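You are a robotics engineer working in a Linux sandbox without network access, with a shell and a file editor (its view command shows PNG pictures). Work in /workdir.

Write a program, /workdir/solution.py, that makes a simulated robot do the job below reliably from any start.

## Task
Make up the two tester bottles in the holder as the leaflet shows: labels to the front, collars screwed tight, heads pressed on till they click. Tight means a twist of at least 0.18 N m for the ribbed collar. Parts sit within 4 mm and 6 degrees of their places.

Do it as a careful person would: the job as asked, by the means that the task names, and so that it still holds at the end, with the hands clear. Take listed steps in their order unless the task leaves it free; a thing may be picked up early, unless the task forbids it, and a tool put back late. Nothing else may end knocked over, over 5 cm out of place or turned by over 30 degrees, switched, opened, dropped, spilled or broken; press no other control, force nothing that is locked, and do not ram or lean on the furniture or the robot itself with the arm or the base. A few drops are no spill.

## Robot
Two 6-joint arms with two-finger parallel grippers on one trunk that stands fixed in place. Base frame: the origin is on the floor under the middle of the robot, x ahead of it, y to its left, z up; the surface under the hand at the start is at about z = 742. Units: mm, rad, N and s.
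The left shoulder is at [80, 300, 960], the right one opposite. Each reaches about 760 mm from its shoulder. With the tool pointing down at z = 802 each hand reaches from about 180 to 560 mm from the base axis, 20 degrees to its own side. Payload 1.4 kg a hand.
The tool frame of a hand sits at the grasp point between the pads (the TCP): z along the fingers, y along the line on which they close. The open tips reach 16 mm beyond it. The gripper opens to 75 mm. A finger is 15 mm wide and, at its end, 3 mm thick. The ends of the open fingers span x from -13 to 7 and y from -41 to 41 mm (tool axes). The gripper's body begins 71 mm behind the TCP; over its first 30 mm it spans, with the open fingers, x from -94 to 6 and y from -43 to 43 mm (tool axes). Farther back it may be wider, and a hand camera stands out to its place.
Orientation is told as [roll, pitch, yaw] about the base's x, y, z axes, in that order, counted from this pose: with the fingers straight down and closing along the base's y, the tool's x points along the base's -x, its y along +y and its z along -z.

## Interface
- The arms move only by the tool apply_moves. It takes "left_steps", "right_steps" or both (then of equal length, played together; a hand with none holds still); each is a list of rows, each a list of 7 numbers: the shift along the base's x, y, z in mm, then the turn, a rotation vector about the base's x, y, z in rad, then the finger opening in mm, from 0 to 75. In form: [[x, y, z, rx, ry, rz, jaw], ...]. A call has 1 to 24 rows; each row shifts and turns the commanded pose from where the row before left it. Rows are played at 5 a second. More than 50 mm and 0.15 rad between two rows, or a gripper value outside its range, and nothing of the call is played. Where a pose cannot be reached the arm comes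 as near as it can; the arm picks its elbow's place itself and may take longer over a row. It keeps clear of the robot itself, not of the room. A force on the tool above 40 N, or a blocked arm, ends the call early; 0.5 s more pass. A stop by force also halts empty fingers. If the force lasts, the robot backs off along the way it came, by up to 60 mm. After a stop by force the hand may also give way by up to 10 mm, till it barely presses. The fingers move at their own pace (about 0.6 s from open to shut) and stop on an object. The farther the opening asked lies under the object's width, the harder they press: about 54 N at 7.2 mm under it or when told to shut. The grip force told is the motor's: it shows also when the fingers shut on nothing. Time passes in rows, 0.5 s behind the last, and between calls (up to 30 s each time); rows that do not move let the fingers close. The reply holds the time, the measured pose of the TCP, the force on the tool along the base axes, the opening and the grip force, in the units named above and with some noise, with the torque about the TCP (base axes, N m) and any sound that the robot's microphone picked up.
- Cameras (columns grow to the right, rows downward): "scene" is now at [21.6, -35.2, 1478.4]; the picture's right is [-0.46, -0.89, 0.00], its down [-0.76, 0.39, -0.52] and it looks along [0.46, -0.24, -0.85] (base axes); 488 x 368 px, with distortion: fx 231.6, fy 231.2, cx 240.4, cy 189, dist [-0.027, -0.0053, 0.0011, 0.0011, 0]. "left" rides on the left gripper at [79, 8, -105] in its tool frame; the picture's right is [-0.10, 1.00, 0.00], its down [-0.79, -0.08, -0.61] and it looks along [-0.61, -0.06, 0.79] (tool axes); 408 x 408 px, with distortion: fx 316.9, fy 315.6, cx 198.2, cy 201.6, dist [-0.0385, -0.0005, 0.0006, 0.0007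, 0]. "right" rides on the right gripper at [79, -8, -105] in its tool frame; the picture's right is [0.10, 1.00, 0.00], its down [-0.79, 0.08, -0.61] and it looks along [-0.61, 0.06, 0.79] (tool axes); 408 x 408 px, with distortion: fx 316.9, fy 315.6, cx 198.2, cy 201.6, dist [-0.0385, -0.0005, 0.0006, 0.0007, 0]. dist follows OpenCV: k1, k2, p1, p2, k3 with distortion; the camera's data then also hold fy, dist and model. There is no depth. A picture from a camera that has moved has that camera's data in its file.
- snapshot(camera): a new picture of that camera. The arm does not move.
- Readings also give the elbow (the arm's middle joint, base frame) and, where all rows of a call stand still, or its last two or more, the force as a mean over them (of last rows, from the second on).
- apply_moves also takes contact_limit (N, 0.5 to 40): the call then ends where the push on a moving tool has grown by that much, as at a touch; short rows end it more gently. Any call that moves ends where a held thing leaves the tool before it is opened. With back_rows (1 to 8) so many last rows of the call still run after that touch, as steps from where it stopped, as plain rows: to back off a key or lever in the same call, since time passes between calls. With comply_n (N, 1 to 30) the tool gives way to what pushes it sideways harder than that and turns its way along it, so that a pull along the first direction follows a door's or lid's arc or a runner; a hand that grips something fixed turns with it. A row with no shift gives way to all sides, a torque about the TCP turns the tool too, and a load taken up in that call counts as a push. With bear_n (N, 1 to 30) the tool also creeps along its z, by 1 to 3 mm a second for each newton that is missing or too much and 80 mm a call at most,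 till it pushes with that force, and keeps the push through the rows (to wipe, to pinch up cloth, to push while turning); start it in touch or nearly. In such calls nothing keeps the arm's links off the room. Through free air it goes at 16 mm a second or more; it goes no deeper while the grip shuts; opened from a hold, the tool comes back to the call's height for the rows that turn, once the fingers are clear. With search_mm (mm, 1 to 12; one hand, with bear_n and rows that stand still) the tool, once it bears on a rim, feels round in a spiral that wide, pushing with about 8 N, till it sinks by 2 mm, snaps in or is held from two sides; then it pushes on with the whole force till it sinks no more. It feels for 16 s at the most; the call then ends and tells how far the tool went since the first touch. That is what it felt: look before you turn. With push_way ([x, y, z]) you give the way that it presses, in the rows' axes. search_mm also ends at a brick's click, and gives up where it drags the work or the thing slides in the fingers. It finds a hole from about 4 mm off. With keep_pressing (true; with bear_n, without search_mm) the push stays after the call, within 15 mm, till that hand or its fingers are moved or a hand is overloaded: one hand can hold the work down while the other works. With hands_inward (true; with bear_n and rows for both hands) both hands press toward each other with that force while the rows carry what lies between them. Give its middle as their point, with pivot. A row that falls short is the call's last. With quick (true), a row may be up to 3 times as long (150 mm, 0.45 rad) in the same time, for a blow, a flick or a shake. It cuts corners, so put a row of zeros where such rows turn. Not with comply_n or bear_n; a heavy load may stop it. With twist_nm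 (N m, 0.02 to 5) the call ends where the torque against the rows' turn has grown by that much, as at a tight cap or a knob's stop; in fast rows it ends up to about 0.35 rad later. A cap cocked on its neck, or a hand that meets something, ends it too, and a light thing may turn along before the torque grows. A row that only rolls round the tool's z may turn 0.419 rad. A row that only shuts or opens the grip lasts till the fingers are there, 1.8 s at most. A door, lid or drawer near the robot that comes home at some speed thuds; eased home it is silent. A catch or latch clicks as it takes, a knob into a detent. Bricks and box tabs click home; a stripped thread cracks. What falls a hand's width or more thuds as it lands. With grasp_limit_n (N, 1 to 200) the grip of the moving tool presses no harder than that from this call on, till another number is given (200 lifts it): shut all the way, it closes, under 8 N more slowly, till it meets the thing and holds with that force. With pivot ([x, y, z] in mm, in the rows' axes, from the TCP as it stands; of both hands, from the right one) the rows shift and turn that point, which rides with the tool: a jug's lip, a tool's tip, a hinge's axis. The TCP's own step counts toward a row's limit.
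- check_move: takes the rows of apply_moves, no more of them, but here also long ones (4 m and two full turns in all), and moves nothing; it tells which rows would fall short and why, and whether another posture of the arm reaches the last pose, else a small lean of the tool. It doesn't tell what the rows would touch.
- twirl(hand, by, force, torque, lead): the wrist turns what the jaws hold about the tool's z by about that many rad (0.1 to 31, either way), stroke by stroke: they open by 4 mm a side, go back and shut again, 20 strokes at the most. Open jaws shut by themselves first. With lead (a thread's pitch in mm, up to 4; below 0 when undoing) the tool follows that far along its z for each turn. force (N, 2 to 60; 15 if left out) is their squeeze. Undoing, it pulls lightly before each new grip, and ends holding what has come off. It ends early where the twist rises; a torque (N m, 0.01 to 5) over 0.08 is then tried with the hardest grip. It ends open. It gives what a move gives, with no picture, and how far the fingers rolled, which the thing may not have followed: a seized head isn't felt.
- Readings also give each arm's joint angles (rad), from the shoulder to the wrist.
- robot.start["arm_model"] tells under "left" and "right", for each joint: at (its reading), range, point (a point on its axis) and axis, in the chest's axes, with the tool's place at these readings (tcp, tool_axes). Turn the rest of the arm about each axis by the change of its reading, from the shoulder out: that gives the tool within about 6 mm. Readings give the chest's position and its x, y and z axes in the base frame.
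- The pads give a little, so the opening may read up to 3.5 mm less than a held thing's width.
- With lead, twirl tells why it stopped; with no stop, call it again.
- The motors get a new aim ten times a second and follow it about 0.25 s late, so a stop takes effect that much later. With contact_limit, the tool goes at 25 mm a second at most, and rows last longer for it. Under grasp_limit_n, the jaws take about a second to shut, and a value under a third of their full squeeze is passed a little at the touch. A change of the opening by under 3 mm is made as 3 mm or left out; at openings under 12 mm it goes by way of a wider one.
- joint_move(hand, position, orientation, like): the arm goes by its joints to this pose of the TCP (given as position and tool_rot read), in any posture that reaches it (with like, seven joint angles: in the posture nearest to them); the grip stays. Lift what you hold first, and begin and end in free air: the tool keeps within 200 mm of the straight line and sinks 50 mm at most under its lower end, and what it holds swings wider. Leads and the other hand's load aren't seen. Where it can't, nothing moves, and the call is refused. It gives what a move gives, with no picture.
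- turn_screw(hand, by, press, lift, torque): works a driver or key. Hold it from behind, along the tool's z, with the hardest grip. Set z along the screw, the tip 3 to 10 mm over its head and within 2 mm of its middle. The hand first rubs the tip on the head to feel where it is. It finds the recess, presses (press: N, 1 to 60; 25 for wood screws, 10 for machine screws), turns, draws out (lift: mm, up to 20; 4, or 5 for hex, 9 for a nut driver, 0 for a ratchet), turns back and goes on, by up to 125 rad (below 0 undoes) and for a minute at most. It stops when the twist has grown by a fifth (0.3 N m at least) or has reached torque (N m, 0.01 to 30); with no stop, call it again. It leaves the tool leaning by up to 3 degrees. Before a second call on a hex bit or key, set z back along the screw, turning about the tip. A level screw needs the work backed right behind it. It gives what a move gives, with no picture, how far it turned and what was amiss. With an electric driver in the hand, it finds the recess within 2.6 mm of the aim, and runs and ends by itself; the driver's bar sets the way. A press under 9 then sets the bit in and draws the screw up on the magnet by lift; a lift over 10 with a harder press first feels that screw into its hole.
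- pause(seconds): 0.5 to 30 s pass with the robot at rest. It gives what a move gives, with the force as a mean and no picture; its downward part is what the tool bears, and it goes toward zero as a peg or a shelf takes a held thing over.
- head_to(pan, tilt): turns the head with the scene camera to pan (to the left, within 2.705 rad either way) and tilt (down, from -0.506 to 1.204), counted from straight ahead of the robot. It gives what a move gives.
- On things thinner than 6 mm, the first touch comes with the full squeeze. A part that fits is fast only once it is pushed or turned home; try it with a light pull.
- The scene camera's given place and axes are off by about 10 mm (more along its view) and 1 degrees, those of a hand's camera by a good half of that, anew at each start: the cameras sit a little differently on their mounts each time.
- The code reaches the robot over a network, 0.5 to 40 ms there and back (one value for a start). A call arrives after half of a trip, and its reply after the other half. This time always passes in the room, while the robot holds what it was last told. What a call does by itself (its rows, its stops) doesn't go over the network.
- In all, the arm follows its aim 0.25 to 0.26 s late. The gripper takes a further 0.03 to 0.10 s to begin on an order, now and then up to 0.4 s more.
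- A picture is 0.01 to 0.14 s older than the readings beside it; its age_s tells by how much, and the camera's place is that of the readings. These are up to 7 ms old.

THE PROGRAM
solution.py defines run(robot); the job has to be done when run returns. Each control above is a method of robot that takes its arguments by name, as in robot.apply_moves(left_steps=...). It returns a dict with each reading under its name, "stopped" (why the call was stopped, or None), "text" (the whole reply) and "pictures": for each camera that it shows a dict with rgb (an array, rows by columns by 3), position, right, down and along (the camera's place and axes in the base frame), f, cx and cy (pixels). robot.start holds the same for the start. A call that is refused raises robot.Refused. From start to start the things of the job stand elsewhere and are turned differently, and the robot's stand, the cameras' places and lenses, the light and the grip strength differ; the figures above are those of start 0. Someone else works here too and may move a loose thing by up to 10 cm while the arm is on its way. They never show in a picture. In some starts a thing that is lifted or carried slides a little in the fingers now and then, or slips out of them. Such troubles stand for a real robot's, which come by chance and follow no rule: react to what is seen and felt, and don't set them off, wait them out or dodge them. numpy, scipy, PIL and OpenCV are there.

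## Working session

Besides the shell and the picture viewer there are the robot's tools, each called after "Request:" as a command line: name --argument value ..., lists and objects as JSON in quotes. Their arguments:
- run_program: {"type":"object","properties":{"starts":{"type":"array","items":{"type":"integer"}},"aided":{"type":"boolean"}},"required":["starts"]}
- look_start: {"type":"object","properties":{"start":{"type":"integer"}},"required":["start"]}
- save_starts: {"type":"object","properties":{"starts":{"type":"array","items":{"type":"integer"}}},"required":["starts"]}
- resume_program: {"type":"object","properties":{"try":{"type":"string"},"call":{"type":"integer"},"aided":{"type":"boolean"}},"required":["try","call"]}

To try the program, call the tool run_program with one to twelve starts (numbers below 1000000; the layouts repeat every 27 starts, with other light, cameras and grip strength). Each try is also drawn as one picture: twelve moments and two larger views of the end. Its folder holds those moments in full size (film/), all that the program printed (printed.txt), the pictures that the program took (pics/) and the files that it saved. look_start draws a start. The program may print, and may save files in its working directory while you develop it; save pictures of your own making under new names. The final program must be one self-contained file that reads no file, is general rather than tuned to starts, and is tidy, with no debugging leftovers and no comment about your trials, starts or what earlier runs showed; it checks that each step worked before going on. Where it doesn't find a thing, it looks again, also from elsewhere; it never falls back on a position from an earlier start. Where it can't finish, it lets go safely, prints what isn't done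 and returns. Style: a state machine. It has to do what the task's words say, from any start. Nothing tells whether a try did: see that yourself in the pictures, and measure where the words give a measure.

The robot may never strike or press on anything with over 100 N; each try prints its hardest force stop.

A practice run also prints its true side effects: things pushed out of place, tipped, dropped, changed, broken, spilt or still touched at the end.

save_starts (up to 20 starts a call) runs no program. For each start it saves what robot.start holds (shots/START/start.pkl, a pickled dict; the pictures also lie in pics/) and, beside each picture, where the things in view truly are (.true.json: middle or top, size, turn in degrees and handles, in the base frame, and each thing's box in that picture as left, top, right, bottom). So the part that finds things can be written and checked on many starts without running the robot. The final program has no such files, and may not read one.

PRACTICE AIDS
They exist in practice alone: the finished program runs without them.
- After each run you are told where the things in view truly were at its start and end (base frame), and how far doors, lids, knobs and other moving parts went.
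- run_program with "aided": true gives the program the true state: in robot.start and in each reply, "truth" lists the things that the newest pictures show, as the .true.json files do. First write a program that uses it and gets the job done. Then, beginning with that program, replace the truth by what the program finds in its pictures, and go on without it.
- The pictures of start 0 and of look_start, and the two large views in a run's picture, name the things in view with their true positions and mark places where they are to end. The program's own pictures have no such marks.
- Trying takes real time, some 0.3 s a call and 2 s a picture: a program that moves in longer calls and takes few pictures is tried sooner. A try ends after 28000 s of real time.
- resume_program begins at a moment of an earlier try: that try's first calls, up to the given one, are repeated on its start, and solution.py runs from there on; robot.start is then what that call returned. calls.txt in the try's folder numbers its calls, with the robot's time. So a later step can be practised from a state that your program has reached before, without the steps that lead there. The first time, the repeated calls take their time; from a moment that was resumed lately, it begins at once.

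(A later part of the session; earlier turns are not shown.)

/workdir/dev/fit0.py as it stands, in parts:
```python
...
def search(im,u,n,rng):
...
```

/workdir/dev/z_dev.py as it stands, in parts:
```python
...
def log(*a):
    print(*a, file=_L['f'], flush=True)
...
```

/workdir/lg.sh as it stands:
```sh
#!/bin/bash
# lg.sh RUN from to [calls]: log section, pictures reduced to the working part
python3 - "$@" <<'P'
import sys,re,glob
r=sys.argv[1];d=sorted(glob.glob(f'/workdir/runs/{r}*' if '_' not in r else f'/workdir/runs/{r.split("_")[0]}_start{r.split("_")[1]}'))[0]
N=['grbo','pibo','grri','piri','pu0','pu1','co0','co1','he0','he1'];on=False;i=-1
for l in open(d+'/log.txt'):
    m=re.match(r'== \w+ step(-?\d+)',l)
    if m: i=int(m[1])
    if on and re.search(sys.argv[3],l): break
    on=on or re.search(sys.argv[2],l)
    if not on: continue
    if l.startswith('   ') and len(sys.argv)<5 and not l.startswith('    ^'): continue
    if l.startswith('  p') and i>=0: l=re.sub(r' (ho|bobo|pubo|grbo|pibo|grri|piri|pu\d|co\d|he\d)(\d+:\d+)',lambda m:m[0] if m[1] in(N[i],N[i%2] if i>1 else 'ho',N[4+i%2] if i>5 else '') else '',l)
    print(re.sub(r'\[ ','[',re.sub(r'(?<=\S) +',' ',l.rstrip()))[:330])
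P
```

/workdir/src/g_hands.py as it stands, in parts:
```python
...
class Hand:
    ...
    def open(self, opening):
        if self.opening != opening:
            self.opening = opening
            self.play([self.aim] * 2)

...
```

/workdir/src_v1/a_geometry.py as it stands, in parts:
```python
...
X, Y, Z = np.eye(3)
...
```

```bash
cd /workdir && cat src/e_finder.py dev/z_dev.py; sed -n 1,258p src/b_shapes.py
```

```text
# -------------------------------------------------------------------------------------- finding

@functools.cache
def surface(shape):
    """Points on the outside of a shape, with their normals and paints."""
    random, found = np.random.default_rng(0), []
    for way in unit(random.normal(size=(24, 3))):
        eye = shape.middle + 1000 * way
        rays = unit(random.uniform(shape.corners.min(0), shape.corners.max(0), (120, 3)) - eye)
        depth, paint, normal, _ = cast([(shape, np.eye(4))], eye, rays)
        met = np.isfinite(depth)
        found.append(np.column_stack([eye + rays[met] * depth[met, None], normal[met], paint[met]]))
    rows = random.permutation(np.vstack(found))[:300]
    return rows[:, :3], rows[:, 3:6], rows[:, 6].astype(int)


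def misfit(tone, paint, normal):
    return np.sum(((tone - lit(paint, normal)) / PAINT_SPREAD[paint]) ** 2, -1)


class Finder:
    """Finds things where a picture's colours are not explained by what is known so far."""
    STRIDE = 3

    def __init__(self, world, picture):
        self.world, self.picture = world, picture
        self.depth = self.tone = self.rival = None

    def explain(self):
        """Works out for each pixel the depth of what is known, and the misfit that a new thing has to beat."""
        picture, camera = self.picture, self.world.camera_pose(self.picture)
        grid = np.stack(np.meshgrid(*(np.arange(1.0, size, self.STRIDE) for size in picture.size)), -1)
        rays = picture.rays(grid.reshape(-1, 2)) @ camera[:3, :3].T
        depth, paint, normal, _ = cast(self.world.in_sight(picture.camera), origin(camera), rays)
        depth = np.minimum(depth, 1e4)
        ahead = np.all(np.abs((origin(camera) + rays * depth[:, None])[:, :2] - (430, 0)) < (230, 500), 1)
        known = ahead & (paint != PAINT["other"])
        offsets = sample(picture.tone, grid).reshape(-1, 3) - lit(paint, normal)
        self.tone = picture.tone - np.median(offsets[known] if known.any() else offsets, 0)

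        def full(values):
            return cv2.resize(values.reshape(*grid.shape[:2], -1).astype(np.float32), tuple(picture.size),
                              interpolation=cv2.INTER_NEAREST)

        as_known = np.sum(((self.tone - full(lit(paint, normal))) / full(PAINT_SPREAD[paint])) ** 2, -1)
        as_any = np.min([misfit(self.tone, each, 0.7 * Z) for name, each in PAINT.items() if name != "other"], 0)
        self.depth, self.rival = full(depth), np.minimum(np.minimum(as_known, as_any + 6), 12)

    def scores(self, shape, poses):
        """For each pose, how far a shape's paints show inside its outline and not around it; 1 at best."""
        points, normals, paints = surface(shape)
        camera = self.world.camera_pose(self.picture)
        sight, normals = carry(poses, points) - origin(camera), normals @ np.swapaxes(poses[:, :3, :3], 1, 2)
        pixels, reach = self.picture.project(sight @ camera[:3, :3]), np.linalg.norm(sight, axis=-1)

        def evidence(at, paint, normal, distance):
            column, row = np.moveaxis(np.clip(at.round(), 0, self.picture.size - 1).astype(int), -1, 0)
            shown = self.picture.shows(at, 0) & (distance < self.depth[row, column] + 15)
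            return shown * np.tanh((self.rival[row, column] - misfit(self.tone[row, column], paint, normal)) / 3)

        facing = np.maximum(-np.sum(sight * normals, -1), 0) / np.sqrt(np.bincount(paints))[paints]
        inside = np.sum(facing * evidence(pixels, paints, normals, reach), 1) / facing.sum(1)
        ways = compass(16)[:, :2]
        outermost = np.take_along_axis(pixels, (pixels @ ways.T).argmax(1)[..., None], 1)
        outermost = np.hstack([outermost, (outermost + np.roll(outermost, 1, 1)) / 2])
        around = outermost + np.vstack([ways, ways]) * (2 + 6 * self.picture.focal[0] / reach.mean(1))[:, None, None]
        return inside - np.maximum(evidence(around, shape.paint, 0.7 * Z, 0), 0).mean(1)

    def guesses(self, shape, near, radius):
        """The likeliest resting poses of a shape, by a particle search over place and heading."""
        random, camera = self.world.random, self.world.camera_pose(self.picture)
        row, column = np.nonzero(self.rival - misfit(self.tone, shape.paint, 0.7 * Z) > 2)
        rays = self.picture.rays(np.column_stack([column, row]).astype(float)) @ camera[:3, :3].T
        attitude = random.integers(-1, len(shape.attitudes), len(rays)).clip(0)
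        headings = random.uniform(0, 2 * np.pi, len(rays))
        key, middle = np.moveaxis(carry(turn(Z, headings) @ shape.attitudes[attitude],
                                        [shape.solids[0].corners.mean(0), shape.middle]), 1, 0)
        drop = origin(self.world.table.pose)[2] + BOARD_TOP / 2 + key[:, 2] - origin(camera)[2]
        spots = (origin(camera) + rays * (drop / np.minimum(rays[:, 2], -0.01))[:, None] + middle - key)[:, :2]

        def allowed(places):
            return (np.linalg.norm(places - near[:2], axis=1) < radius) & self.world.on_bench(places)

        inside = np.flatnonzero(allowed(spots))
        if not len(inside):
            return []
        size = np.ptp(shape.corners, axis=0)[:2].min()
        _, cell, crowd = np.unique((spots[inside] / size).round(), axis=0, return_inverse=True, return_counts=True)
        chance = 1 / np.sqrt(crowd[cell.ravel()])
        drawn = random.choice(inside, 700 + 300 * len(shape.attitudes), p=chance / chance.sum())
        trials, attitude = np.column_stack([spots, headings])[drawn], attitude[drawn]
        for scatter, kept in ((0.15, 30), (0.15, 16), (0.08, 10), (0.04, 8), (0.02, 6)):
            trials = trials + random.normal(size=trials.shape) * scatter * (size, size, 2.5)
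            poses = self.world.resting(shape, shape.attitudes[attitude], trials[:, :2], trials[:, 2])
            scores, best = self.scores(shape, poses) - ~allowed(trials[:, :2]), []
            left = np.where(scores > scores.max() - 0.1 - 3 * scatter, scores, -np.inf)
            while len(best) < kept and np.isfinite(left.max()):
                best.append(left.argmax())
                spins = shape.round and abs(shape.attitudes[attitude[best[-1]], 2, 2]) > 0.9
                alike = ((np.abs(wrap(trials[:, 2] - trials[best[-1], 2])) < 0.6) | spins) & (attitude == attitude[best[-1]])
                left[alike & (np.linalg.norm(trials[:, :2] - trials[best[-1], :2], axis=1) < 0.7 * size)] = -np.inf
            trials, attitude = np.repeat(trials[best], 40, 0), np.repeat(attitude[best], 40, 0)
        return [poses[index] for index in best if scores[index] > 0.15]

    def find(self, thing, near, radius):
        """Looks for a thing within a radius of a point, and enters it in the world if its edges match."""
        world = self.world
        before, thing.known = world.remember(), False
        results = []
        self.explain()
        for guess in self.guesses(thing.shape, near, radius):
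            world.set_down(thing, guess, 30)
            match = world.observe(self.picture, [thing], seek=False)[thing]
            score = self.scores(thing.shape, thing.pose[None])[0] - 0.08 * (tilt(guess) > 45 * DEG)
            if match.share + score > 1.05 if self.picture.camera == "scene" else match.sure and score > 0.4:
                results.append((match.share + score, world.remember()))
            world.recall(before)
        world.recall(max(results, key=lambda result: result[0])[1] if results else before)
        return bool(results)


# ---- development harness
import pickle, os, time, io, traceback, sys
np.set_printoptions(suppress=True, linewidth=220, precision=1)
_G = globals()
_L = dict(calls=0, pics=0, job=None, f=None, truth={}, clock=0)
def log(*a):
    print(*a, file=_L['f'], flush=True)
def _short(t):
    w = _L['job'].world
    n = ''.join(x[:2] for x in t.name.split())
    for g in (w.pumps, w.collars, w.heads):
        if t in g: n += str(g.index(t))
    return n
def _statics():
    d = {k: v for k, v in _G.items() if isinstance(v, (Shape, Hold, type)) and not k.startswith('_')}
    d.update({f'State.{s.name}': s for s in State})
    return d
def _dump(job, path):
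    ids = {id(v): k for k, v in _statics().items()}; ids[id(job.robot)] = 'robot'
    class P(pickle.Pickler):
        def persistent_id(self, o):
            return 'none' if isinstance(o, Picture) else ids.get(id(o))
    with open(path, 'wb') as f: P(f).dump(job)
def _load(path, robot):
    d = _statics(); d['robot'] = robot; d['none'] = None
    class U(pickle.Unpickler):
        def persistent_load(self, k): return d[k]
    return U(open(path, 'rb')).load()
class _Robot:
    def __init__(s, r): s._r = r; s.start = r.start; s.Refused = r.Refused
    def __getattr__(s, n):
        def call(**kw):
            _L['calls'] += 1
            r = getattr(s._r, n)(**kw)
            if n == 'snapshot':
                _L['pics'] += 1; _L['truth'] = r.get('truth') or []
                job = _L['job']; d = dict(r['pictures'][kw['camera']]); d['rgb'] = cv2.imencode('.png', np.asarray(d['rgb']))[1]
                pickle.dump((kw['camera'], d, _L['truth']), open(f"st/p{_L['pics']:03d}.pkl", 'wb')); _dump(job, f"st/p{_L['pics']:03d}.job")
            elif n == 'apply_moves':
                h = 'left' if 'left_steps' in kw else 'right'; R = np.array(kw[h + '_steps'])
                o = {k: v for k, v in kw.items() if not k.endswith('steps')}
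                extra = {k: v for k, v in r.items() if not k.startswith(('left_', 'right_', 'left joints', 'right joints', 'chest', 'head', 'text', 'pictures', 'clock', 'truth', 'stop'))}
                log(f"   c{_L['calls']} t{r['clock']:.0f} {h[0]} n{len(R)} d{R[:, :3].sum(0)} r{R[:, 3:6].sum(0) / DEG} j{R[-1, 6]:.0f} {o or ''} -> {np.array(r[h + '_position'])} F{np.array(r[h + '_contact_force'])} M{r[h + '_moment']} g{r[h + '_finger_gap']}/{r[h + '_finger_force']} {(r['stopped'] or '')[:70]} {extra or ''}{_yaw(r)}")
            elif n != 'head_to':
                log(f"   c{_L['calls']} {n} {kw}", {k: v for k, v in r.items() if not k.startswith(('chest', 'head', 'text', 'pictures', 'truth')) and not any(x in k for x in ('elbow', 'joint', 'rot'))})
            return r
        return call
_NM = {'holder': 'bottle holder', 'green ring': 'green neck ring', 'pink ring': 'pink neck ring', 'collar': 'ribbed collar', 'head': 'pump head'}
def _true(t):
    c = carry(t.pose, t.shape.middle)
    T = [x for x in _L['truth'] if x['name'] == _NM.get(t.name, t.name)]
    return min(T, key=lambda x: np.linalg.norm(c - x['centre'])) if T else None
def _yaw(r):
    job = _L['job']
    if job.state is not State.TIGHTEN or not r.get('truth'): return ''
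    _L['truth'] = r['truth']; a, b = _true(job.step.part), _true(job.step.base)
    return f" Y{(b['yaw'] - a['yaw']) % 360:.0f}" if a and b else ''
def _rel(job):
    st = job.step
    if not st or not st.part.known: return ''
    p = st.part; o = ''
    r = to_twist(inverse(st.goal) @ p.pose)
    if np.linalg.norm(r[3:5]) < 30: o += f" seat{r[3:]} ax{z_axis(inverse(st.goal) @ p.pose)[:2] / DEG}" + ('' if p.shape.round else f" yaw{r[2] / DEG:.1f}") + f" btilt{tilt(st.base.pose) / DEG:.1f}"
    if p.hand: o += f" inhand{carry(p.local, st.hold.height * Z)} a{z_axis(p.local)[:2] / DEG}"
    for t in (p, st.base):
        x = _true(t)
        if x: o += f" T{carry(t.pose, t.shape.middle) - x['centre']}" + (f"/{x.get('tilt')}" if x.get('tilt') else '')
    return o
def _wrap(cls, name, after):
    f = getattr(cls, name)
    def g(self, *a, **k):
        r = f(self, *a, **k); after(self, r, *a, **k); return r
    setattr(cls, name, g)
def _after_obs(w, m, pic, subjects, seek=True, **k):
    if seek and _L['f']: log(f"  p{_L['pics']} {pic.camera[0]} " + ' '.join(f"{_short(k)}{v.due}:{v.share * 100:.0f}" for k, v in m.items() if v.due) + _rel(_L['job']))
_wrap(World, 'observe', _after_obs)
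_wrap(Finder, 'find', lambda s, r, t, *a, **k: _L['f'] and log(f"  find {_short(t)} {r} {origin(t.pose)} h{heading(t.pose) / DEG:.0f} t{tilt(t.pose) / DEG:.0f}", (lambda x: x and (x['centre'], x.get('yaw'), x.get('tilt')))(_true(t)) or ''))
_adv = Job.advance
class _Stop(BaseException): pass
def _advance(job):
    i = next((i for i, s in enumerate(job.steps) if s is job.step), -1)
    log(f"== {job.state.name} step{i} {job.step.part.name if job.step else ''} call{_L['calls']} cpu{time.process_time():.0f}")
    _dump(job, f"st/c{_L['calls']}_{job.state.name}.job")
    if STOP and STOP(job, i): raise _Stop
    _adv(job)
Job.advance = _advance
Trouble.__init__ = lambda s, *a: (Exception.__init__(s, *a), _L['f'] and 'torque grew' not in a[0] and log('!! Trouble', a[0][:110]), None)[2]
def run(robot):
    os.makedirs('st', exist_ok=True); _L['f'] = open('log.txt', 'w'); robot = _Robot(robot)
    if RESUME:
        job = _load(RESUME, robot); _L['calls'] = int(os.path.basename(RESUME)[1:].split('_')[0])
    else: job = Job(robot)
    _L['job'] = job
    try:
        if EXPERIMENT: EXPERIMENT(job)
        else: job.run()
    except _Stop: pass
    except Exception: log(traceback.format_exc()); print(traceback.format_exc()[-400:])
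    log(f"end calls{_L['calls']} pics{_L['pics']} cpu{time.process_time():.0f}")
STOP = RESUME = EXPERIMENT = None
_wrap(Hand, 'play', lambda h, r, *a, **k: _L['f'] and h.lag() > 2 and log('      lag', origin(h.aim) - origin(h.arm.read_pose), (joints_for(h.arm.side, h.aim) - h.arm.joints) * 1000))
# -------------------------------------------------------------------------------------- shapes

# Tone of each paint against the wooden top, and its spread: log brightness, green, warmth.
PAINTS = {
    "other": ((0.5, -0.04, -0.17), (0.55, 0.08, 0.12)),
    "wood": ((0.0, 0.0, 0.0), (0.13, 0.02, 0.03)),
    "board": ((-0.25, -0.06, -0.25), (0.18, 0.02, 0.04)),
    "plate": ((0.15, -0.05, -0.22), (0.2, 0.02, 0.05)),
    "pocket": ((-0.27, -0.05, -0.23), (0.25, 0.02, 0.05)),
    "yellow": ((-0.03, 0.25, 0.22), (0.2, 0.09, 0.11)),
    "green": ((-0.25, 0.47, -0.32), (0.27, 0.13, 0.08)),
    "pink": ((0.03, -0.46, 0.01), (0.27, 0.12, 0.06)),
    "white": ((0.5, -0.05, -0.18), (0.28, 0.025, 0.04)),
    "label": ((0.55, -0.04, -0.16), (0.28, 0.06, 0.05)),
    "band": ((-0.2, -0.04, -0.2), (0.3, 0.12, 0.07)),
    "black": ((-0.7, -0.05, -0.18), (0.3, 0.025, 0.05)),
}
PAINT = {name: index for index, name in enumerate(PAINTS)}
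PAINT_TONE, PAINT_SPREAD = np.moveaxis(np.array(list(PAINTS.values())), 1, 0)
SKYLIGHT = 0.55
CORNERS = np.array(list(itertools.product((-1, 1), repeat=3)), float)


def ray_span(planes, eye, rays):
    """Where rays enter and leave a convex body, and through which planes."""
    rate = rays @ planes[:, :3].T + 1e-12
    reach = -(planes[:, :3] @ eye + planes[:, 3]) / rate
    enter, leave = np.where(rate < 0, reach, -np.inf), np.where(rate > 0, reach, np.inf)
    return enter.max(1), leave.min(1), enter.argmax(1), leave.argmin(1)


@dataclass
class Solid:
    """A convex body, perhaps with a convex bore. An edge row is point, tangent, rounding, length."""
    paint: str
    corners: np.ndarray
    planes: np.ndarray
    edges: np.ndarray
    bore: np.ndarray = None

    def placed(self, T):
        def moved(planes):
            return None if planes is None else planes @ inverse(T)
        edges = np.hstack([carry(T, self.edges[:, :3]), self.edges[:, 3:6] @ T[:3, :3].T, self.edges[:, 6:]])
        return Solid(self.paint, carry(T, self.corners), moved(self.planes), edges, moved(self.bore))

    def distance(self, points):
        outside = (points @ self.planes[:, :3].T + self.planes[:, 3]).max(-1)
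        if self.bore is None:
            return outside
        return np.maximum(outside, -(points @ self.bore[:, :3].T + self.bore[:, 3]).max(-1))

    def hit(self, eye, rays, shrink):
        """Distance along each ray to the body, made thinner by shrink, and the normal there."""
        thinner = np.array([0, 0, 0, shrink])
        enter, leave, face, _ = ray_span(self.planes + thinner, eye, rays)
        normal = self.planes[face, :3]
        if self.bore is not None:
            bore_enter, bore_leave, _, wall = ray_span(self.bore - thinner, eye, rays)
            inside = (bore_enter <= enter) & (enter < bore_leave)
            enter = np.where(inside, bore_leave, enter)
            normal = np.where(inside[:, None], -self.bore[wall, :3], normal)
        return np.where((0 < enter) & (enter < leave), enter, np.inf), normal


def bounding_planes(corners, normals, rounding=0.0):
    return np.column_stack([normals, -(corners @ normals.T).max(0) - rounding])


def compass(count):
    angles = np.arange(count) * 2 * np.pi / count
    return np.column_stack([np.cos(angles), np.sin(angles), np.zeros(count)])


def straight_edge(start, end, radii=(0.0, 0.0)):
    """Edge rows along a sharp edge, or along both outlines of a rod."""
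    start, end = np.asarray(start, float), np.asarray(end, float)
    length = np.linalg.norm(end - start)
    count = int(np.clip(length / 1.2, 1, 50))
    part = (np.arange(count) + 0.5) / count
    rows = np.column_stack([start + np.outer(part, end - start), np.tile(unit(end - start), (count, 1)),
                            np.interp(part, (0, 1), radii), np.full(count, length / count)])
    return np.vstack([rows, rows * [1, 1, 1, 1, 1, 1, -1, 1]]) if any(radii) else rows


def round_edge(radius, height):
    count = int(5 * radius)
    out = compass(count)
    return np.column_stack([radius * out + height * Z, np.cross(Z, out), np.zeros(count),
                            np.full(count, 2 * np.pi * radius / count)])


def box_edges(corners):
    return [straight_edge(a, b) for a, b in itertools.combinations(corners, 2)
            if np.count_nonzero(a - b) == 1 and np.linalg.norm(a - b) > 1]


def block(paint, centre, size, wall=None):
    """A box; with a wall, it is open at top and bottom."""
    corners = centre + CORNERS * np.array(size) / 2
    edges, bore = box_edges(corners), None
    if wall:
        inner = corners - CORNERS * [wall, wall, 0]
        edges, bore = edges + box_edges(inner), bounding_planes(inner, compass(4))
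    return Solid(paint, corners, bounding_planes(corners, np.vstack([np.eye(3), -np.eye(3)])), np.vstack(edges), bore)


def sticker(paint, centre, size):
    """A flat patch; one of its sizes is zero."""
    solid = block(paint, centre, np.maximum(size, 0.3))
    solid.edges = np.vstack(box_edges(np.unique(centre + CORNERS * size / 2, axis=0)))
    return solid


def barrel(paint, bottom, top, radius, top_radius=None, bore=None, rims=(True, True)):
    """A cylinder, cone or tube about the z axis."""
    top_radius = top_radius or radius
    out = compass(24)
    corners = np.vstack([radius * out + bottom * Z, top_radius * out + top * Z])
    normals = np.vstack([unit(out + Z * (radius - top_radius) / (top - bottom)), Z, -Z])
    edges = [straight_edge(bottom * Z, top * Z, (radius, top_radius))]
    edges += itertools.compress([round_edge(radius, bottom), round_edge(top_radius, top)], rims)
    if bore:
        edges += [round_edge(bore, bottom), round_edge(bore, top)]
    return Solid(paint, corners, bounding_planes(corners, normals), np.vstack(edges),
                 bounding_planes(bore * out, out) if bore else None)


def pipe(paint, start, end, radius, rims):
    start, end = np.array(start, float), np.array(end, float)
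    return barrel(paint, 0, np.linalg.norm(end - start), radius, rims=rims).placed(aligned(shift(start), end - start))


def hull(paint, corners, outline=()):
    edges = [straight_edge(a, b) for a, b in zip(outline, outline[1:])]
    planes = np.unique(ConvexHull(corners).equations.round(5), axis=0)
    return Solid(paint, np.array(corners, float), planes, np.vstack(edges + [np.zeros((0, 8))]))


def beads(start, end, radius, end_radius=None):
    """A row of balls (centre, radius), which stand in for a moving body when room is checked."""
    ends = np.array([[*start, radius], [*end, end_radius or radius]], float)
    return np.linspace(*ends, int(np.linalg.norm(ends[1, :3] - ends[0, :3]) / max(ends[:, 3].mean(), 5)) + 2)


class Shape:
    """Some solids, the first of which has the paint that the thing is best told by. Besides upright, it
    can rest with any of the directions in ups pointing up."""

    def __init__(self, solids, balls=(), ups=()):
        self.solids, self.paint = solids, PAINT[solids[0].paint]
        self.balls = np.vstack([np.zeros((0, 4)), *balls])
        self.edges = np.vstack([solid.edges for solid in solids])
        self.corners = np.vstack([solid.corners for solid in solids])
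        self.box = bounding_planes(self.corners, np.vstack([np.eye(3), -np.eye(3)]))
        self.middle = (self.corners.min(0) + self.corners.max(0)) / 2
        self.round = np.isclose(*np.ptp(self.corners, axis=0)[:2])
        turns = np.array([inverse(aligned(np.eye(4), np.array(up))) for up in (Z, *ups)])
        self.attitudes = shift(-carry(turns, self.corners).min(1) * Z) @ turns

    def distance(self, points, matters=np.inf):
        """Lower bound of the points' distances, worked out in detail where it is under matters."""
        result = (np.abs(points - self.middle) + self.box[:3, 3] + self.middle).max(-1)
        near = result < matters
        if near.any():
            result[near] = np.min([solid.distance(points[near]) for solid in self.solids], 0)
        return result


# Every thing has its origin in the middle of its foot; its front faces along -x.
PLATE_TOP, POCKET_TOP, POCKET_X, POCKET_Y = 12.0, 52.0, 5.0, 50.0
BOARD_TOP, RACK_TOP, RACK_X, RACK_HOLE_Y = 8.0, 168.0, 48.3, 35.0
SHOULDER_TOP, NECK_TOP = 130.0, 160.0
FLANGE, STEM_STEP, STEM_TOP = 148.0, 176.0, 186.0

HOLDER = Shape([sticker("yellow", (-39.5, 0, PLATE_TOP + 0.1), (21.6, 120.3, 0)),
                block("plate", (0, 0, 5.8), (99.7, 219, 11.6)),
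                *(block("pocket", (POCKET_X, y, 32), (54, 72, 40), wall=5.65) for y in (POCKET_Y, -POCKET_Y))])
BOTTLE_BOARD = Shape([block("board", (0, 0, 4), (160, 190, BOARD_TOP))])
RACK_BOARD = Shape([block("board", (0, 0, 4), (160, 210, BOARD_TOP))])
RACK = Shape([block("board", (RACK_X, 0, RACK_TOP - 1.5), (36, 150, 3.5)),
              *(block("board", (RACK_X, y, 86.5), (35.2, 5.7, 157)) for y in (72.1, -72.1))])
PUMP_BOARD = Shape(RACK_BOARD.solids + RACK.solids)
PUMP = Shape([barrel("white", 0, 106, 2.55, rims=(True, False)), barrel("white", 106, 116, 2.55, 6.9, rims=()),
              barrel("white", 116, FLANGE, 6.9, rims=()), barrel("white", FLANGE, 150, 11.6),
              barrel("white", 150, STEM_STEP, 5.9), barrel("white", STEM_STEP, 184.5, 4.3, rims=()),
              barrel("white", 184.5, STEM_TOP, 4.3, 3, rims=(False, True))],
             [beads(2 * Z, 110 * Z, 3), beads(118 * Z, 180 * Z, 7), [(0, 0, 149, 10)]], [(1, 0, 0.06), (1, 0, -0.2)])
COLLAR = Shape([barrel("white", 0, 18, 16, bore=13, rims=(True, False)),
                barrel("white", 18, 20, 16, bore=6.3, rims=(False, True))],
               [beads(11 * out + 5 * Z, 11 * out + 15 * Z, 5) for out in compass(8)], [X, -Z])
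HEAD = Shape([barrel("black", 0, 11, 8.3, rims=(True, False)), barrel("black", 11, 21, 12, rims=(True, False)),
              barrel("black", 21, 22, 12, 11.2, rims=(False, True)),
              pipe("black", (-11.5, 0, 16.5), (-30.5, 0, 16.5), 3.5, ()),
              pipe("black", (-30, 0, 16.6), (-36.3, 0, 12.6), 3.4, (False, True))],
             [[(0, 0, 8, 8), (0, 0, 13, 12)], beads((-14, 0, 16.5), (-35, 0, 14), 4)],
             [(0.24, 1, 0), (0.24, -1, 0), -Z, (0.34, 0, 1)])


def bottle_body(paint, wide=9.9, narrow=3.7):
    """A box with widely rounded sides and shoulder, and a narrowly rounded foot."""
    posts = np.array([(1, 1, 0), (-1, 1, 0), (-1, -1, 0), (1, -1, 0)]) * (19 - wide, 28 - wide, 0)
    top, foot = posts + (SHOULDER_TOP - wide) * Z, posts + narrow * Z
    normals = unit(np.vstack([compass(24), *(compass(16) + up * Z for up in (-1, 0.5, 1.5)), Z, -Z]))
    foot_rim = (foot[:, None] + (wide - narrow) * compass(48)).reshape(-1, 3)
    planes = np.minimum(bounding_planes(top, normals, wide), bounding_planes(foot_rim, normals, narrow))
    edges = []
    for i, out in enumerate((wide - narrow) * compass(4)):
        edges += [straight_edge(foot[i], top[i], (wide, wide)), straight_edge(top[i - 1], top[i], (wide, wide)),
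                  straight_edge(foot[i - 1] + out, foot[i] + out, (narrow, narrow))]
    return Solid(paint, (CORNERS + Z) * (19, 28, SHOULDER_TOP / 2), planes, np.vstack(edges))


def bottle_shape(paint):
    return Shape([bottle_body(paint), barrel(paint, SHOULDER_TOP - 0.1, NECK_TOP, 11.8, bore=8.5),
                  sticker("label", (-19.3, 0, 77.7), (0, 38, 54.8)), sticker("band", (-19.3, 0, 110.7), (0, 38, 11.1))],
                 [beads((x, y, 10), (x, y, 120), 10) for x in (-9, 9) for y in (-18, 0, 18)]
                 + [beads(135 * Z, 148 * Z, 12)], [X, -X, Y, -Y])


def ring_shape(paint):
    return Shape([barrel(paint, 0.15, 11.85, 18.35, bore=13.4)], [[(*(14 * out + 6 * Z), 5) for out in compass(12)]], [X])


# The robot's own parts: a finger (at zero opening) and the palm in the tool's frame, then the links.
FINGER_OUTLINE = np.array([(6.4, 24.16, -52.4), (6, 7.53, -11.81), (5.94, 2.65, 15.72), (4.69, 0.25, 16.34),
                           (-7.51, -0.33, 13.21), (-52.4, 2.21, -37.57)])
FINGER_WAIST = [(6, 7.53, -11.81), (6, 1.1, -11.81), (-29.6, 0.92, -11.81), (-29.6, 4.5, -11.81)]
FINGER_ROOT = [(6.4, 24.16, -52.4), (6, 2.5, -52.4), (-66, 3, -52.4), (-66, 20, -52.4)]


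def finger_shape(side):
    mirror = np.array([1, side, 1])
    tip = np.vstack([FINGER_OUTLINE[2:5], [(-7.5, 2.4, 13.2)], FINGER_WAIST]) * mirror
    balls = np.vstack([beads((4, 1.5, 14), (2.5, 4, -12), 2, 3.5), beads((-6, 1.5, 12), (-26, 3, -12), 2, 3),
                       beads((-1, 1.5, 14), (-12, 4, -12), 2, 3.5), beads((2, 5, -17), (-4, 13, -56), 4, 11),
                       beads((-15, 5, -17), (-30, 13, -56), 4, 11), beads((-30, 4, -17), (-58, 13, -56), 4, 11),
                       beads((-72, 13, -63), (-90, 13, -66), 11)])
    return Shape([hull("black", tip, FINGER_OUTLINE * mirror),
                  hull("black", np.vstack([FINGER_WAIST, FINGER_ROOT]) * mirror),
                  hull("black", ((-46, 13.5, -62) + CORNERS * (52.5, 11, 10)) * mirror)], [balls * [1, side, 1, 1]])


FINGERS = {side: finger_shape(side) for side in (1, -1)}
PALM = Shape([block("black", (-44, 0, -76), (101, 88, 30)), pipe("black", (-44, 0, -195), (-44, 0, -90), 30, ())],
             [beads((x, -30, -77), (x, 30, -77), 16) for x in (-8, -32, -56, -80)]
             + [beads((-44, 0, -110), (-44, 0, -180), 33), [(-80, 0, -100, 18)]])
HAND_CAMERA = Shape([block("black", (88, 0, -124), (36, 46, 50)), pipe("black", (-16, 0, -124), (85, 0, -130), 12, ())],
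                    [beads((86, 0, -114), (90, 0, -134), 22), beads((-10, 0, -124), (70, 0, -130), 13)])
LINKS = [Shape([pipe("other", start - radius * unit(end - start), end + radius * unit(end - start), radius, ())
                for start, end, radius in rods], [beads(*rod) for rod in rods])
         for rods in ([(0 * Z, UPPER_ARM * Z, 50)], [(0 * Z, FOREARM * Z, 45)],
                      [(0 * Z, WRIST_LINK * Z, 40), (-59 * X + 40 * Z, -59 * X + WRIST_LINK * Z, 39)])]
SHOULDER_POST = Shape([barrel("other", -260, 150, 60)])
TABLE = Shape([block("wood", (500, 0, -50), (1400, 2400, 100))])
BACKDROP = Shape([block("other", (445, 0, 300), (400, 2400, 600))])
```

```bash
cd /workdir && for s in 5 7 8 9 10 11 12 15 16 17 18 23; do echo "--- $s: $(tail -1 runs/025_start$s/log.txt)"; grep -n -E '^!!|^==' runs/025_start$s/log.txt | awk '/!!/{print prev " | " $0} {if(!/!!/)prev=$0}' | cut -c1-190 | head -12; done
```

```text
--- 5: end calls518 pics198 cpu80
317:== CARRY step6 collar call250 cpu48 | 319:!! Trouble the right arm stopped in row 8 (right hand): the held thing left the tool; the commanded pose is now the measu
324:== CARRY step6 collar call253 cpu49 | 332:!! Trouble it can't be made out in the fingers
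--- 7: end calls567 pics208 cpu94
--- 8: end calls481 pics182 cpu72
--- 9: end calls494 pics193 cpu102
480:== PICK step7 collar call364 cpu61 | 484:!! Trouble it is not where it was
616:== PICK step8 head call473 cpu81 | 620:!! Trouble it is not where it was
640:== PICK step8 head call486 cpu85 | 641:!! Trouble no grip brings the head to its place
645:== PICK step8 head call487 cpu87 | 646:!! Trouble no grip brings the head to its place
650:== PICK step8 head call488 cpu89 | 651:!! Trouble no grip brings the head to its place
655:== PICK step8 head call489 cpu92 | 656:!! Trouble no grip brings the head to its place
660:== PICK step8 head call490 cpu94 | 661:!! Trouble no grip brings the head to its place
665:== PICK step8 head call491 cpu96 | 666:!! Trouble no grip brings the head to its place
670:== PICK step8 head call492 cpu98 | 671:!! Trouble no grip brings the head to its place
675:== PICK step8 head call493 cpu100 | 676:!! Trouble no grip brings the head to its place
--- 10: end calls524 pics197 cpu73
511:== TIGHTEN step7 collar call394 cpu62 | 550:!! Trouble the left arm stopped in row 1 (left hand): the force on the tool passed its limit at 40 N (the readings are fr
--- 11: end calls695 pics249 cpu115
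660:== RELEASE step9 head call522 cpu86 | 667:!! Trouble it does not sit right
681:== CARRY step9 head call536 cpu89 | 686:!! Trouble the right arm is held up
692:== CARRY step9 head call540 cpu89 | 697:!! Trouble the right arm is held up
715:== PRESS step9 head call550 cpu91 | 775:!! Trouble it did not click
793:== PRESS step9 head call589 cpu98 | 850:!! Trouble the right arm stopped in row 3 (right hand): the arm was blocked; the commanded pose is now the measured one
856:== CARRY step9 head call620 cpu102 | 863:!! Trouble the right arm is held up
869:== CARRY step9 head call625 cpu103 | 874:!! Trouble the right arm is held up
890:== PRESS step9 head call634 cpu105 | 920:!! Trouble the right arm stopped in row 3 (right hand): the arm was blocked; the commanded pose is now the measured one
937:== PRESS step9 head call658 cpu110 | 1005:!! Trouble the right arm stopped in row 3 (right hand): the arm was blocked; the commanded pose is now the measured one
1006:== FINISH step9 head call694 cpu115 | 1007:!! Trouble no room to put the head down
--- 12: end calls507 pics190 cpu73
--- 15: end calls561 pics204 cpu82
--- 16: end calls530 pics200 cpu76
--- 17: end calls536 pics196 cpu73
--- 18: end calls566 pics194 cpu73
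516:== TIGHTEN step7 collar call406 cpu61 | 597:!! Trouble it did not go down tight
--- 23: end calls614 pics228 cpu87
```

```bash
cd /workdir && python3 - <<'P'
import re
for s in [5,7,8,9,10,11,12,15,16,17,18,23]:
    st=None;rows=[]
    for l in open(f'runs/025_start{s}/log.txt'):
        m=re.match(r'== (\w+) step(\d+)',l)
        if m:
            if st=='TIGHTEN': print(s,k,' '.join(rows[-16:]))
            st,k=m[1],m[2];rows=[];last=None
        elif st=='TIGHTEN':
            m=re.search(r' Y(\d+)$',l.rstrip())
            if m:
                if 'twist' in l: rows.append(('S' if '0.45' in l.split('->')[0] else 'P')+('!' if 'torque' in l else '')+m[1])
                elif m[1]!=last: rows.append('.'+m[1])
                last=m[1]
P
```

```text
5 6 .284 S33 S142 .143 S251 S!333 P!334 .333 P!334 .333 P!340 .341 P!349 .350 P!350 P!350
5 7 .286 S34 S143 .144 S253 S2 S111 S220 S!301 P!302 P!302
7 6 .260 S8 .9 .8 S117 .116 S226 S335 S85 S194 S!273 .272 .273 P!274 P!274
7 7 S29 .30 .29 S138 .137 S247 S357 S106 S216 S!299 P!323 .322 .323 P!322 P!323 .322
8 6 .14 S123 S233 .232 .233 S342 S91 .92 S201 S310 S!28 .27 P!28 P!29 .28
8 7 .211 S321 S70 S179 S289 S39 S149 .148 S!225 P!226 P!226
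9 6 S140 .141 S250 .251 .250 S0 S!79 .72 P!73 .72 .61 P!72 .71 P!73 .74 P!74
9 7 .326 .325 S74 S182 .183 S292 S41 .42 S151 .152 S261 S!340 .339 P!341 .340 P!342
10 6 .337 S84 S193 S302 S51 S160 S270 .271 S!349 .346 P!348 .347 P!348
10 7 .326 S73 S182 S292 .291 S41 S150 S260 S!339 P!339 .338 .306
10 7 .306 S!3 P!3 P!3
11 6 S259 S9 S118 .117 S227 S!306 .307 .301 P!302 .296 P!299 .294 P!303 P!305 P!307 .306
11 7 .285 S33 .32 S142 .141 S251 S1 S110 S220 .221 S!298 P!298 P!298
12 6 .206 .207 S316 S64 S172 S281 S30 S139 S!219 .193 P!215 .214 .210 P!213 P!217 P!218
12 7 .333 S82 .81 S191 .190 S300 .301 S48 .49 S159 S268 S!350 P!351 P!352
15 6 S308 S47 S!86 .70 .48 P!78 .64 P!81 .80 P!81 P!81 .80 P!82 .81 P!81 P!82
15 7 .142 .143 S252 .251 S2 .1 .2 S111 S221 S!300 .294 .269 P!292 .293 P!294 P!296
16 6 S214 .215 S325 .324 S74 .73 S182 .183 S293 S!14 .356 P!5 .4 P!11 P!11 P!11
16 7 S20 .21 S129 .130 S240 .239 S349 S99 .98 S208 S!292 .293 .287 P!287 .286 P!288
17 6 .284 S32 S142 .141 S250 S0 .1 S110 .109 .110 S220 S!301 .295 P!295 P!296 .295
17 7 .283 S32 .31 S140 .141 S249 S357 S107 S216 S!296 P!298 P!298
18 6 .155 S265 S14 S124 S233 S!311 .304 P!306 .302 P!306 .295 P!310 .288 P!304 P!306 P!307
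18 7 .65 P!72 .56 P!69 .63 P!69 .70 .69 P!71 P!73 P!73 P!75 .74 .75 P!76 .75
18 7 .75 S!80 P!80 P!80
23 6 .320 S69 S177 S287 .289 S37 .36 S146 S256 .255 S!332 P!333 P!334 .333
23 7 .14 S122 .121 S231 S341 S89 S198 .197 S307 S!29 .8 P!20 .6 P!20 P!22 P!24
```

```bash
cd /workdir && cat > dev/ys.py <<'P'
import re,sys,glob
for d in sorted(glob.glob(f'/workdir/runs/{sys.argv[1]}_start*'),key=lambda d:int(d.split('start')[1])):
    st=None;rows={};tot={};last={}
    for l in open(d+'/log.txt'):
        m=re.match(r'== (\w+) step(\d+)',l)
        if m:
            st,k=m[1],m[2]
            if st=='TIGHTEN': rows.setdefault(k,[]).append('|')
        elif st=='TIGHTEN':
            m=re.search(r' Y(\d+)$',l.rstrip())
            if m:
                y=int(m[1]); dy=(y-last.get(k,y)+120)%360-120; tot[k]=tot.get(k,-720)+dy; last[k]=y
                if tot[k]>-50:
                    if 'twist' in l: rows[k].append(('S' if '0.45' in l.split('->')[0] else 'P')+('' if 'torque' in l else '?')+str(tot[k]))
                    elif abs(dy)>1: rows[k].append('.'+str(tot[k]))
    for k in rows: print(d.split('start')[1],k,' '.join(rows[k]),'=>',tot.get(k))
P
python3 dev/ys.py 025; cat runs/025_start16/printed.txt | head; ls runs/025_start16
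```

```text
5 6 | S15 P16 P16 P22 P31 P32 P32 => 32
5 7 | S15 P16 P16 => 16
7 6 | S13 P14 P14 => 14
7 7 | S19 P43 P42 P43 => 42
8 6 | S14 P14 P15 => 14
8 7 | S14 P15 P15 => 15
9 6 | S14 .7 P8 .-4 P7 P8 P9 => 9
9 7 | S14 P15 P16 => 16
10 6 | S12 .9 P11 P11 => 11
10 7 | S13 P13 .-20 | S37 P37 P37 => 37
11 6 | S12 .7 P8 .2 P5 .0 P9 P11 P13 => 12
11 7 | S13 P13 P13 => 13
12 6 | S13 .-13 P9 .4 P7 P11 P12 => 12
12 7 | S17 P18 P19 => 19
15 6 | S?-23 S16 .0 .-22 P8 .-6 P11 P11 P11 P12 P11 P12 => 12
15 7 | S14 .8 .-17 P6 P8 P10 => 10
16 6 | S15 .-3 P6 P12 P12 P12 => 12
16 7 | S19 .14 P14 P15 => 15
17 6 | S17 .11 P11 P12 => 11
17 7 | S13 P15 P15 => 15
18 6 | S13 .6 P8 .4 P8 .-3 P12 .-10 P6 P8 P9 => 9
18 7 | S15 P15 P14 .2 P9 .-7 P6 .0 P6 P8 P10 P10 P12 P13 | S17 P17 P17 => 17
23 6 | S12 P13 P14 => 13
23 7 | S15 .-6 P6 .-8 P6 P8 P10 => 10
Both testers are made up.
calls.txt
film
film.png
log.txt
pics
printed.txt
solution.py
st
```

```bash
cd /workdir && ./lg.sh 025_11 'CHOOSE step8' 'CARRY step9 head call536' | tail -42
```

```text
== CHOOSE step8 head call493 cpu82
  p188 s grbo29:70 he015:86 seat[0.4 -0.2 0.2] ax[-0.4 0.1] yaw-1.4 btilt0.1 T[-12.1 16.9 8.2]/2 T[-11.8 16.9 7.2]
== PICK step9 head call494 cpu82
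  p189 r he1110:55 T[-30.6 23.8 6.6] T[-11.9 17.2 7.2]
  p190 r he1116:50 T[-30.6 23.8 6.6] T[-11.9 17.3 7.2]
  p191 r he1122:56 T[-30.7 23.8 6.6] T[-11.9 17.3 7.2]
== CARRY step9 head call506 cpu83
  p192 l pibo115:92 pu133:73 he149:27 seat[-2.3 -1. 21.4] ax[0.3 0. ] yaw2.7 btilt0.1 inhand[-0.5 -0. 5.3] a[-36.8 -0. ] T[-33.5 22. 7.9]/1 T[-11.8 17.7 7.4]
  p193 r pibo3:85 pu172:83 he1109:66 seat[-1.8 -1.7 21.5] ax[4.1 1.9] yaw1.8 btilt0.0 inhand[-1.2 0.2 5.4] a[-39.7 1.8] T[-33.1 21.8 7.7]/1 T[-12.4 17.3 6.2]
  p193 r he1105:65 seat[-1.5 -1.7 21.5] ax[4. 2.1] yaw1.7 btilt0.0 inhand[-1.4 0.2 5.6] a[-39.7 2. ] T[-32.9 21.9 7.6]/1 T[-12.4 17.3 6.2]
  p194 l pibo116:91 pu132:69 he144:40 seat[-2.1 -1.7 21.6] ax[4. 1.9] yaw2.0 btilt0.0 inhand[-1.2 0.2 5.4] a[-39.7 1.8] T[-33.2 21.8 8. ]/1 T[-12.1 17.4 6.5]
  p194 l he143:40 seat[-2.1 -1.7 21.6] ax[4. 1.9] yaw2.0 btilt0.0 inhand[-1.2 0.2 5.4] a[-39.7 1.8] T[-33.2 21.8 8. ]/1 T[-12.1 17.4 6.5]
== PRESS step9 head call511 cpu85
  p195 r pibo7:73 pu162:88 he1108:63 seat[-0.2 0.1 11.5] ax[0.3 0.3] yaw0.5 btilt0.1 inhand[-1.3 0.2 5.5] a[-39.7 1.9] T[-33.3 22.6 5.7]/3 T[-12.3 17.2 6.2]
  p195 r he1104:64 seat[0.4 0.1 11.4] ax[0. 0.5] yaw0.5 btilt0.1 inhand[-1.7 0.3 6. ] a[-39.5 2.1] T[-32.7 22.7 5.6]/3 T[-12.3 17.2 6.2]
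  p196 l pibo116:92 pu128:65 he144:33 seat[-0.4 0.1 11.5] ax[0.3 0.4] yaw0.6 btilt0.1 inhand[-1.3 0.2 5.5] a[-39.7 1.9] T[-33.2 22.6 6. ]/3 T[-12.1 17.3 6.4]
  p196 l he142:42 seat[-0.4 0.1 11.5] ax[0.3 0.4] yaw0.6 btilt0.1 inhand[-1.3 0.2 5.5] a[-39.7 1.9] T[-33.2 22.6 6. ]/3 T[-12.1 17.3 6.4]
== RELEASE step9 head call522 cpu86
  p197 l pibo118:91 pu120:77 he170:55 seat[0.7 -3.3 0. ] ax[-1.7 1. ] yaw-1.5 btilt0.1 T[-35.3 20. 5.2]/4 T[-11.2 17.6 6.5]
  p197 l he168:52 seat[0.7 -3.3 0. ] ax[-1.7 1. ] yaw-1.5 btilt0.1 T[-35.3 20. 5.2]/4 T[-11.2 17.6 6.5]
  p198 r pu123:67 he1110:59 seat[0.1 -0.5 0.9] ax[-1.4 0.1] yaw0.7 btilt0.1 T[-36.3 21.9 6.1]/4 T[-11.4 17.5 6.4]
  p198 r he1109:67 seat[2.6 0.5 0.1] ax[-2.2 -3. ] yaw17.1 btilt0.1 T[-33.1 18.8 4.8]/4 T[-11.4 17.4 6.4]
!! Trouble it does not sit right
== RECOVER step9 head call526 cpu87
== CHOOSE step9 head call526 cpu87
  p199 s pibo45:92 pu16:100 he113:52 seat[2.6 0.5 0.1] ax[-2.2 -3. ] yaw17.1 btilt0.1 T[-33.1 18.8 4.9]/4 T[-11.4 17.4 6.5]
== PICK step9 head call527 cpu87
  p200 r pibo2:74 pu130:82 he1105:64 seat[2.7 1.6 -0.3] ax[-2. -2.7] yaw19.0 btilt0.0 T[-32.9 19.5 4.5]/4 T[-11.3 17.3 6.5]
  p201 r pibo13:68 pu136:88 he1117:62 seat[2.4 1.7 0. ] ax[-1.9 -2.4] yaw19.4 btilt0.1 T[-33.1 19.2 4.4]/4 T[-11.3 17. 6. ]
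  p202 r pibo17:58 pu144:35 he1119:49 seat[2.3 1.7 0. ] ax[-1.9 -2.4] yaw19.4 btilt0.0 T[-38.2 18.2 5.4]/2 T[-13.3 17.1 5.9]/1
```

```bash
cd /workdir && grep -n -E 'find he|he[01][0-9]+:' runs/025_start11/log.txt | head -14 | sed -E 's/ (grbo|pibo|grri|piri|pu[01]|bobo)[0-9]+:[0-9]+//g; s/ +/ /g' | cut -c1-170; cat dev/zoom.py dev/core.py; cat dev/t5.py
```

```text
43: find he0 True [ 479.5 -305.7 745.3] h6 t0 ([461.0, -310.0, 752.0], -84.0, 0)
44: find he1 True [ 500.1 -344.8 745.3] h1 t0 ([505.0, -354.0, 752.0], 61.0, 0)
46: p13 r ho203:73 pubo424:88 co043:84 co193:82 he076:88 he171:57 T[3.6 3.6 4.1] T[4.1 3.5 4.1]
48: p14 r ho29:74 pubo469:91 co09:100 he16:84 T[3.8 3.9 4. ] T[4.5 3.7 4. ]
55: p17 s ho289:79 pubo244:80 co029:79 co125:83 he020:100 he122:85 T[4.4 5.4 3.3]
95: p29 l ho86:74 pubo224:89 he19:23 seat[-1.9 -0.6 0. ] ax[ 0.1 -0. ] yaw0.2 btilt0.1 T[4.1 6.3 4.3] T[5.2 6.8 4.3]
114: p35 l pubo119:85 co071:79 co164:81 he050:84 he147:54 seat[ 3.7 -0.2 51.1] ax[-0.8 -0.4] yaw0.4 btilt0.1 inhand[-3.2 -0.3 5.4] a[-37.2 -0.5] T[5.8 6.9 4.9] T[3.5 6.5 
120: p37 l pubo117:86 co081:81 co164:81 he049:83 he149:64 seat[-0.7 2.5 42.7] ax[ 0.4 -0.7] yaw0.3 btilt0.1 inhand[-2.8 0.2 5.1] a[-37.4 -0.4] T[3.7 8.9 4.8]/1 T[2.4 7.4 
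126: p39 l pubo111:87 co081:80 co164:77 he049:80 he149:64 seat[-0.6 1. 44.1] ax[ 0.1 -0.1] yaw0.0 btilt0.1 inhand[-2.7 0.3 4.9] a[-37.4 -0.3] T[2.8 8.9 4.4] T[1.8 8.2 4.3
129: p41 l pubo122:88 co080:86 co164:76 he052:79 he146:66 seat[-0.3 0.4 35.3] ax[0. 0.] yaw0.0 btilt0.1 inhand[-2.6 0.4 4.8] a[-37.3 -0.3] T[ 2.7 10.6 4.7] T[1.4 9.3 4.4]
138: p44 l ho1:100 pubo311:82 co076:84 co162:76 he052:73 he144:67 seat[-0.7 0.4 -0. ] ax[0.1 0.1] yaw-0.4 btilt0.1 T[1.6 9.7 4.6] T[ 0.6 10.3 4.6]
160: p50 l ho170:86 pubo235:70 co066:78 co133:79 he08:75 he113:83 seat[ 1.6 -0.8 41.6] ax[0.6 0.5] btilt0.1 inhand[ 0.4 -0. 7.2] a[-28.8 0.7] T[ 0.7 11.1 5. ] T[ 0.7 10.7
167: p52 l ho204:80 pubo217:68 co061:81 co121:87 he13:100 seat[ 0.7 1. 33.1] ax[-0.6 -0.4] btilt0.0 inhand[ 0.3 -0. 7.3] a[-28.7 0.5] T[ 1.5 10.4 5.6]/1 T[ 0.7 10.4 4.5]
171: p54 l ho196:82 pubo221:67 co067:80 co133:75 he08:81 he114:82 seat[-0.6 -1.3 34.6] ax[-0.1 0.2] btilt0.0 inhand[ 0.4 -0. 7.2] a[-28.7 0.4] T[ 1.7 10.6 5.1]/1 T[ 0.9 1
# zoom.py RUN COLS SIZE n:thing[:half_mm[:z]] ... ; prefix o to overlay
from core import *
r,cols,S=sys.argv[1],int(sys.argv[2]),int(sys.argv[3]);ims=[]
for a in sys.argv[4:]:
    a=a.split(':');ov=a[0][0]=='o';job,pic=replay(r,a[0].lstrip('o'));w=job.world
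    ts=[t for t in w.things[1:] if t.known];w.observe(pic,ts)
    t=[t for t in w.things if short(t)==a[1]][0];half=float(a[2]) if len(a)>2 else 30
    c=carry(inverse(w.camera_pose(pic))@t.pose,float(a[3])*Z if len(a)>3 else t.shape.middle);p=pic.project(c);k=S/2/(half*pic.focal[0]/c[2])*(1 if pic.camera=='scene' else -1)
    M=np.array([[k,0,S/2-k*p[0]],[0,k,S/2-k*p[1]]]);im=cv2.warpAffine(pic.rgb,M,(S,S),flags=cv2.INTER_CUBIC)
    im=(255*(im/255)**.7).astype(np.uint8)
    if ov:
        for q in w.outline(pic,ts)[0].pixel@M[:,:2].T+M[:,2]: cv2.circle(im,tuple((q*8).astype(int)),6,(255,0,0),-1,cv2.LINE_AA,3)
    cv2.putText(im,':'.join(a),(3,14),0,.5,(0,255,255),1);ims.append(im)
sheet(ims,cols)
import glob,os
os.environ.setdefault('OMP_NUM_THREADS','1');os.environ.setdefault('OPENBLAS_NUM_THREADS','1')
for _f in sorted(glob.glob('/workdir/src/[a-y]_*.py'))+['/workdir/dev/z_dev.py']: exec(compile(open(_f).read(),_f,'exec'))
np.set_printoptions(suppress=True,linewidth=200,precision=2)
L=_L;load=_load;short=_short;rel=_rel;true=_true
def rundir(r): return sorted(glob.glob(f'/workdir/runs/{r}*' if '_' not in r else f'/workdir/runs/{r.split("_")[0]}_start{r.split("_")[1]}'))[0]
def replay(r,n):
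    d=rundir(r);job=_load(f'{d}/st/p{int(n):03d}.job',None);_L['job']=job
    cam,data,_L['truth']=pickle.load(open(f'{d}/st/p{int(n):03d}.pkl','rb'));data['rgb']=cv2.imdecode(data['rgb'],1)
    pic=Picture(cam,data);pic.rgb=data['rgb'];arm=job.world.arms.get(cam)
    for t,c in zip(job.world.bottles,COLOURS): t.shape=bottle_shape(c)
    for t,c in zip(job.world.rings,COLOURS): t.shape=ring_shape(c)
    if arm: arm.move_to(pic.read_pose@inverse(arm.read_mount))
    job.eyes.picture=pic
    return job,pic
def draw(w,pic,k=1.5,label=''):
    im=cv2.resize(pic.rgb,None,fx=k,fy=k,interpolation=cv2.INTER_CUBIC)
    ts=[t for t in w.things[1:] if t.known]
    if ts:
        o=w.outline(pic,ts)[0]
        for p in ((o.pixel+.5)*k-.5).round().astype(int): im[p[1],p[0]]=(255,255,0) if im[p[1],p[0]].mean()<150 else (255,0,0)
    if pic.camera!='scene': im=np.ascontiguousarray(im[::-1,::-1])
    cv2.putText(im,label,(3,14),0,.5,(0,255,255),1);return im
def sheet(ims,cols):
    H=max(i.shape[0] for i in ims);W=max(i.shape[1] for i in ims)
    ims=[np.pad(i,((0,H-i.shape[0]),(0,W-i.shape[1]),(0,0))) for i in ims];cols=min(cols,len(ims));ims+=[ims[0]*0]*(-len(ims)%cols)
    cv2.imwrite('/tmp/m.png',np.vstack([np.hstack(ims[i:i+cols]) for i in range(0,len(ims),cols)])[...,::-1])
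# t5.py RUN... : all finder candidates in the first pictures against the truth
from core import *
import re
rows=[]
for r in sys.argv[1:]:
    txt=open(rundir(r)+'/log.txt').read();txt=txt[txt.index('== INSPECT'):txt.index('== CHOOSE')]
    ps=sorted({int(n) for n in re.findall(r'\n  p(\d+) ',txt)})
    for n,groups in ((ps[1],'r'),(ps[2],'r'),(ps[6],'ch'),(ps[7],'ch')):
        job,pic=replay(r,n);w=job.world
        ts=[t for g in groups for t in dict(r=w.rings,c=w.collars,h=w.heads)[g]]
        for t in ts: t.known=False
        w.observe(pic,[t for t in w.things[1:] if t.known])
        extra=[w.pumps[0],w.pumps[1]] if groups=='ch' else []
        for e,s,nm in zip(extra,(COLLAR,HEAD),('collar','head')): e.shape=s;e.name=nm
        for t in ts+extra:
            F=Finder(w,pic);F.explain();mem=w.remember();res=[]
            for g,sc in F.guesses(t.shape,origin((w.bottle_board if groups=='r' else w.pump_board).pose),220):
                w.set_down(t,g,30);m=w.observe(pic,[t],seek=False)[t];x=true(t)
                d=np.linalg.norm((carry(t.pose,t.shape.middle)-x['centre'])[:2]) if x else 99
                dy=0 if t.shape.round or not x else wrap(heading(t.pose)-(x['yaw']+90)*DEG)/DEG
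                ok=d<16 and abs(dy)<15 and abs(tilt(t.pose)/DEG-x['tilt'])<8
                sc2=F.scores(t.shape,t.pose[None])[0]
                res.append((m.share+sc2,f"{'OK' if ok else 'near' if d<22 else 'X'}({m.due},{m.share:.2f},{sc2:.2f},t{tilt(t.pose)/DEG:.0f})",w.remember(),ok));w.recall(mem)
            res.sort(key=lambda x:-x[0]);good=[x for x in res if x[3]];bad=[x for x in res if not x[3]]
            print(r,n,t.name[:6],*[x[1] for x in good[:1]+bad[:1]],'<<<' if good and bad and bad[0][0]>good[0][0] else '')
            if good: w.recall(good[0][2])
```

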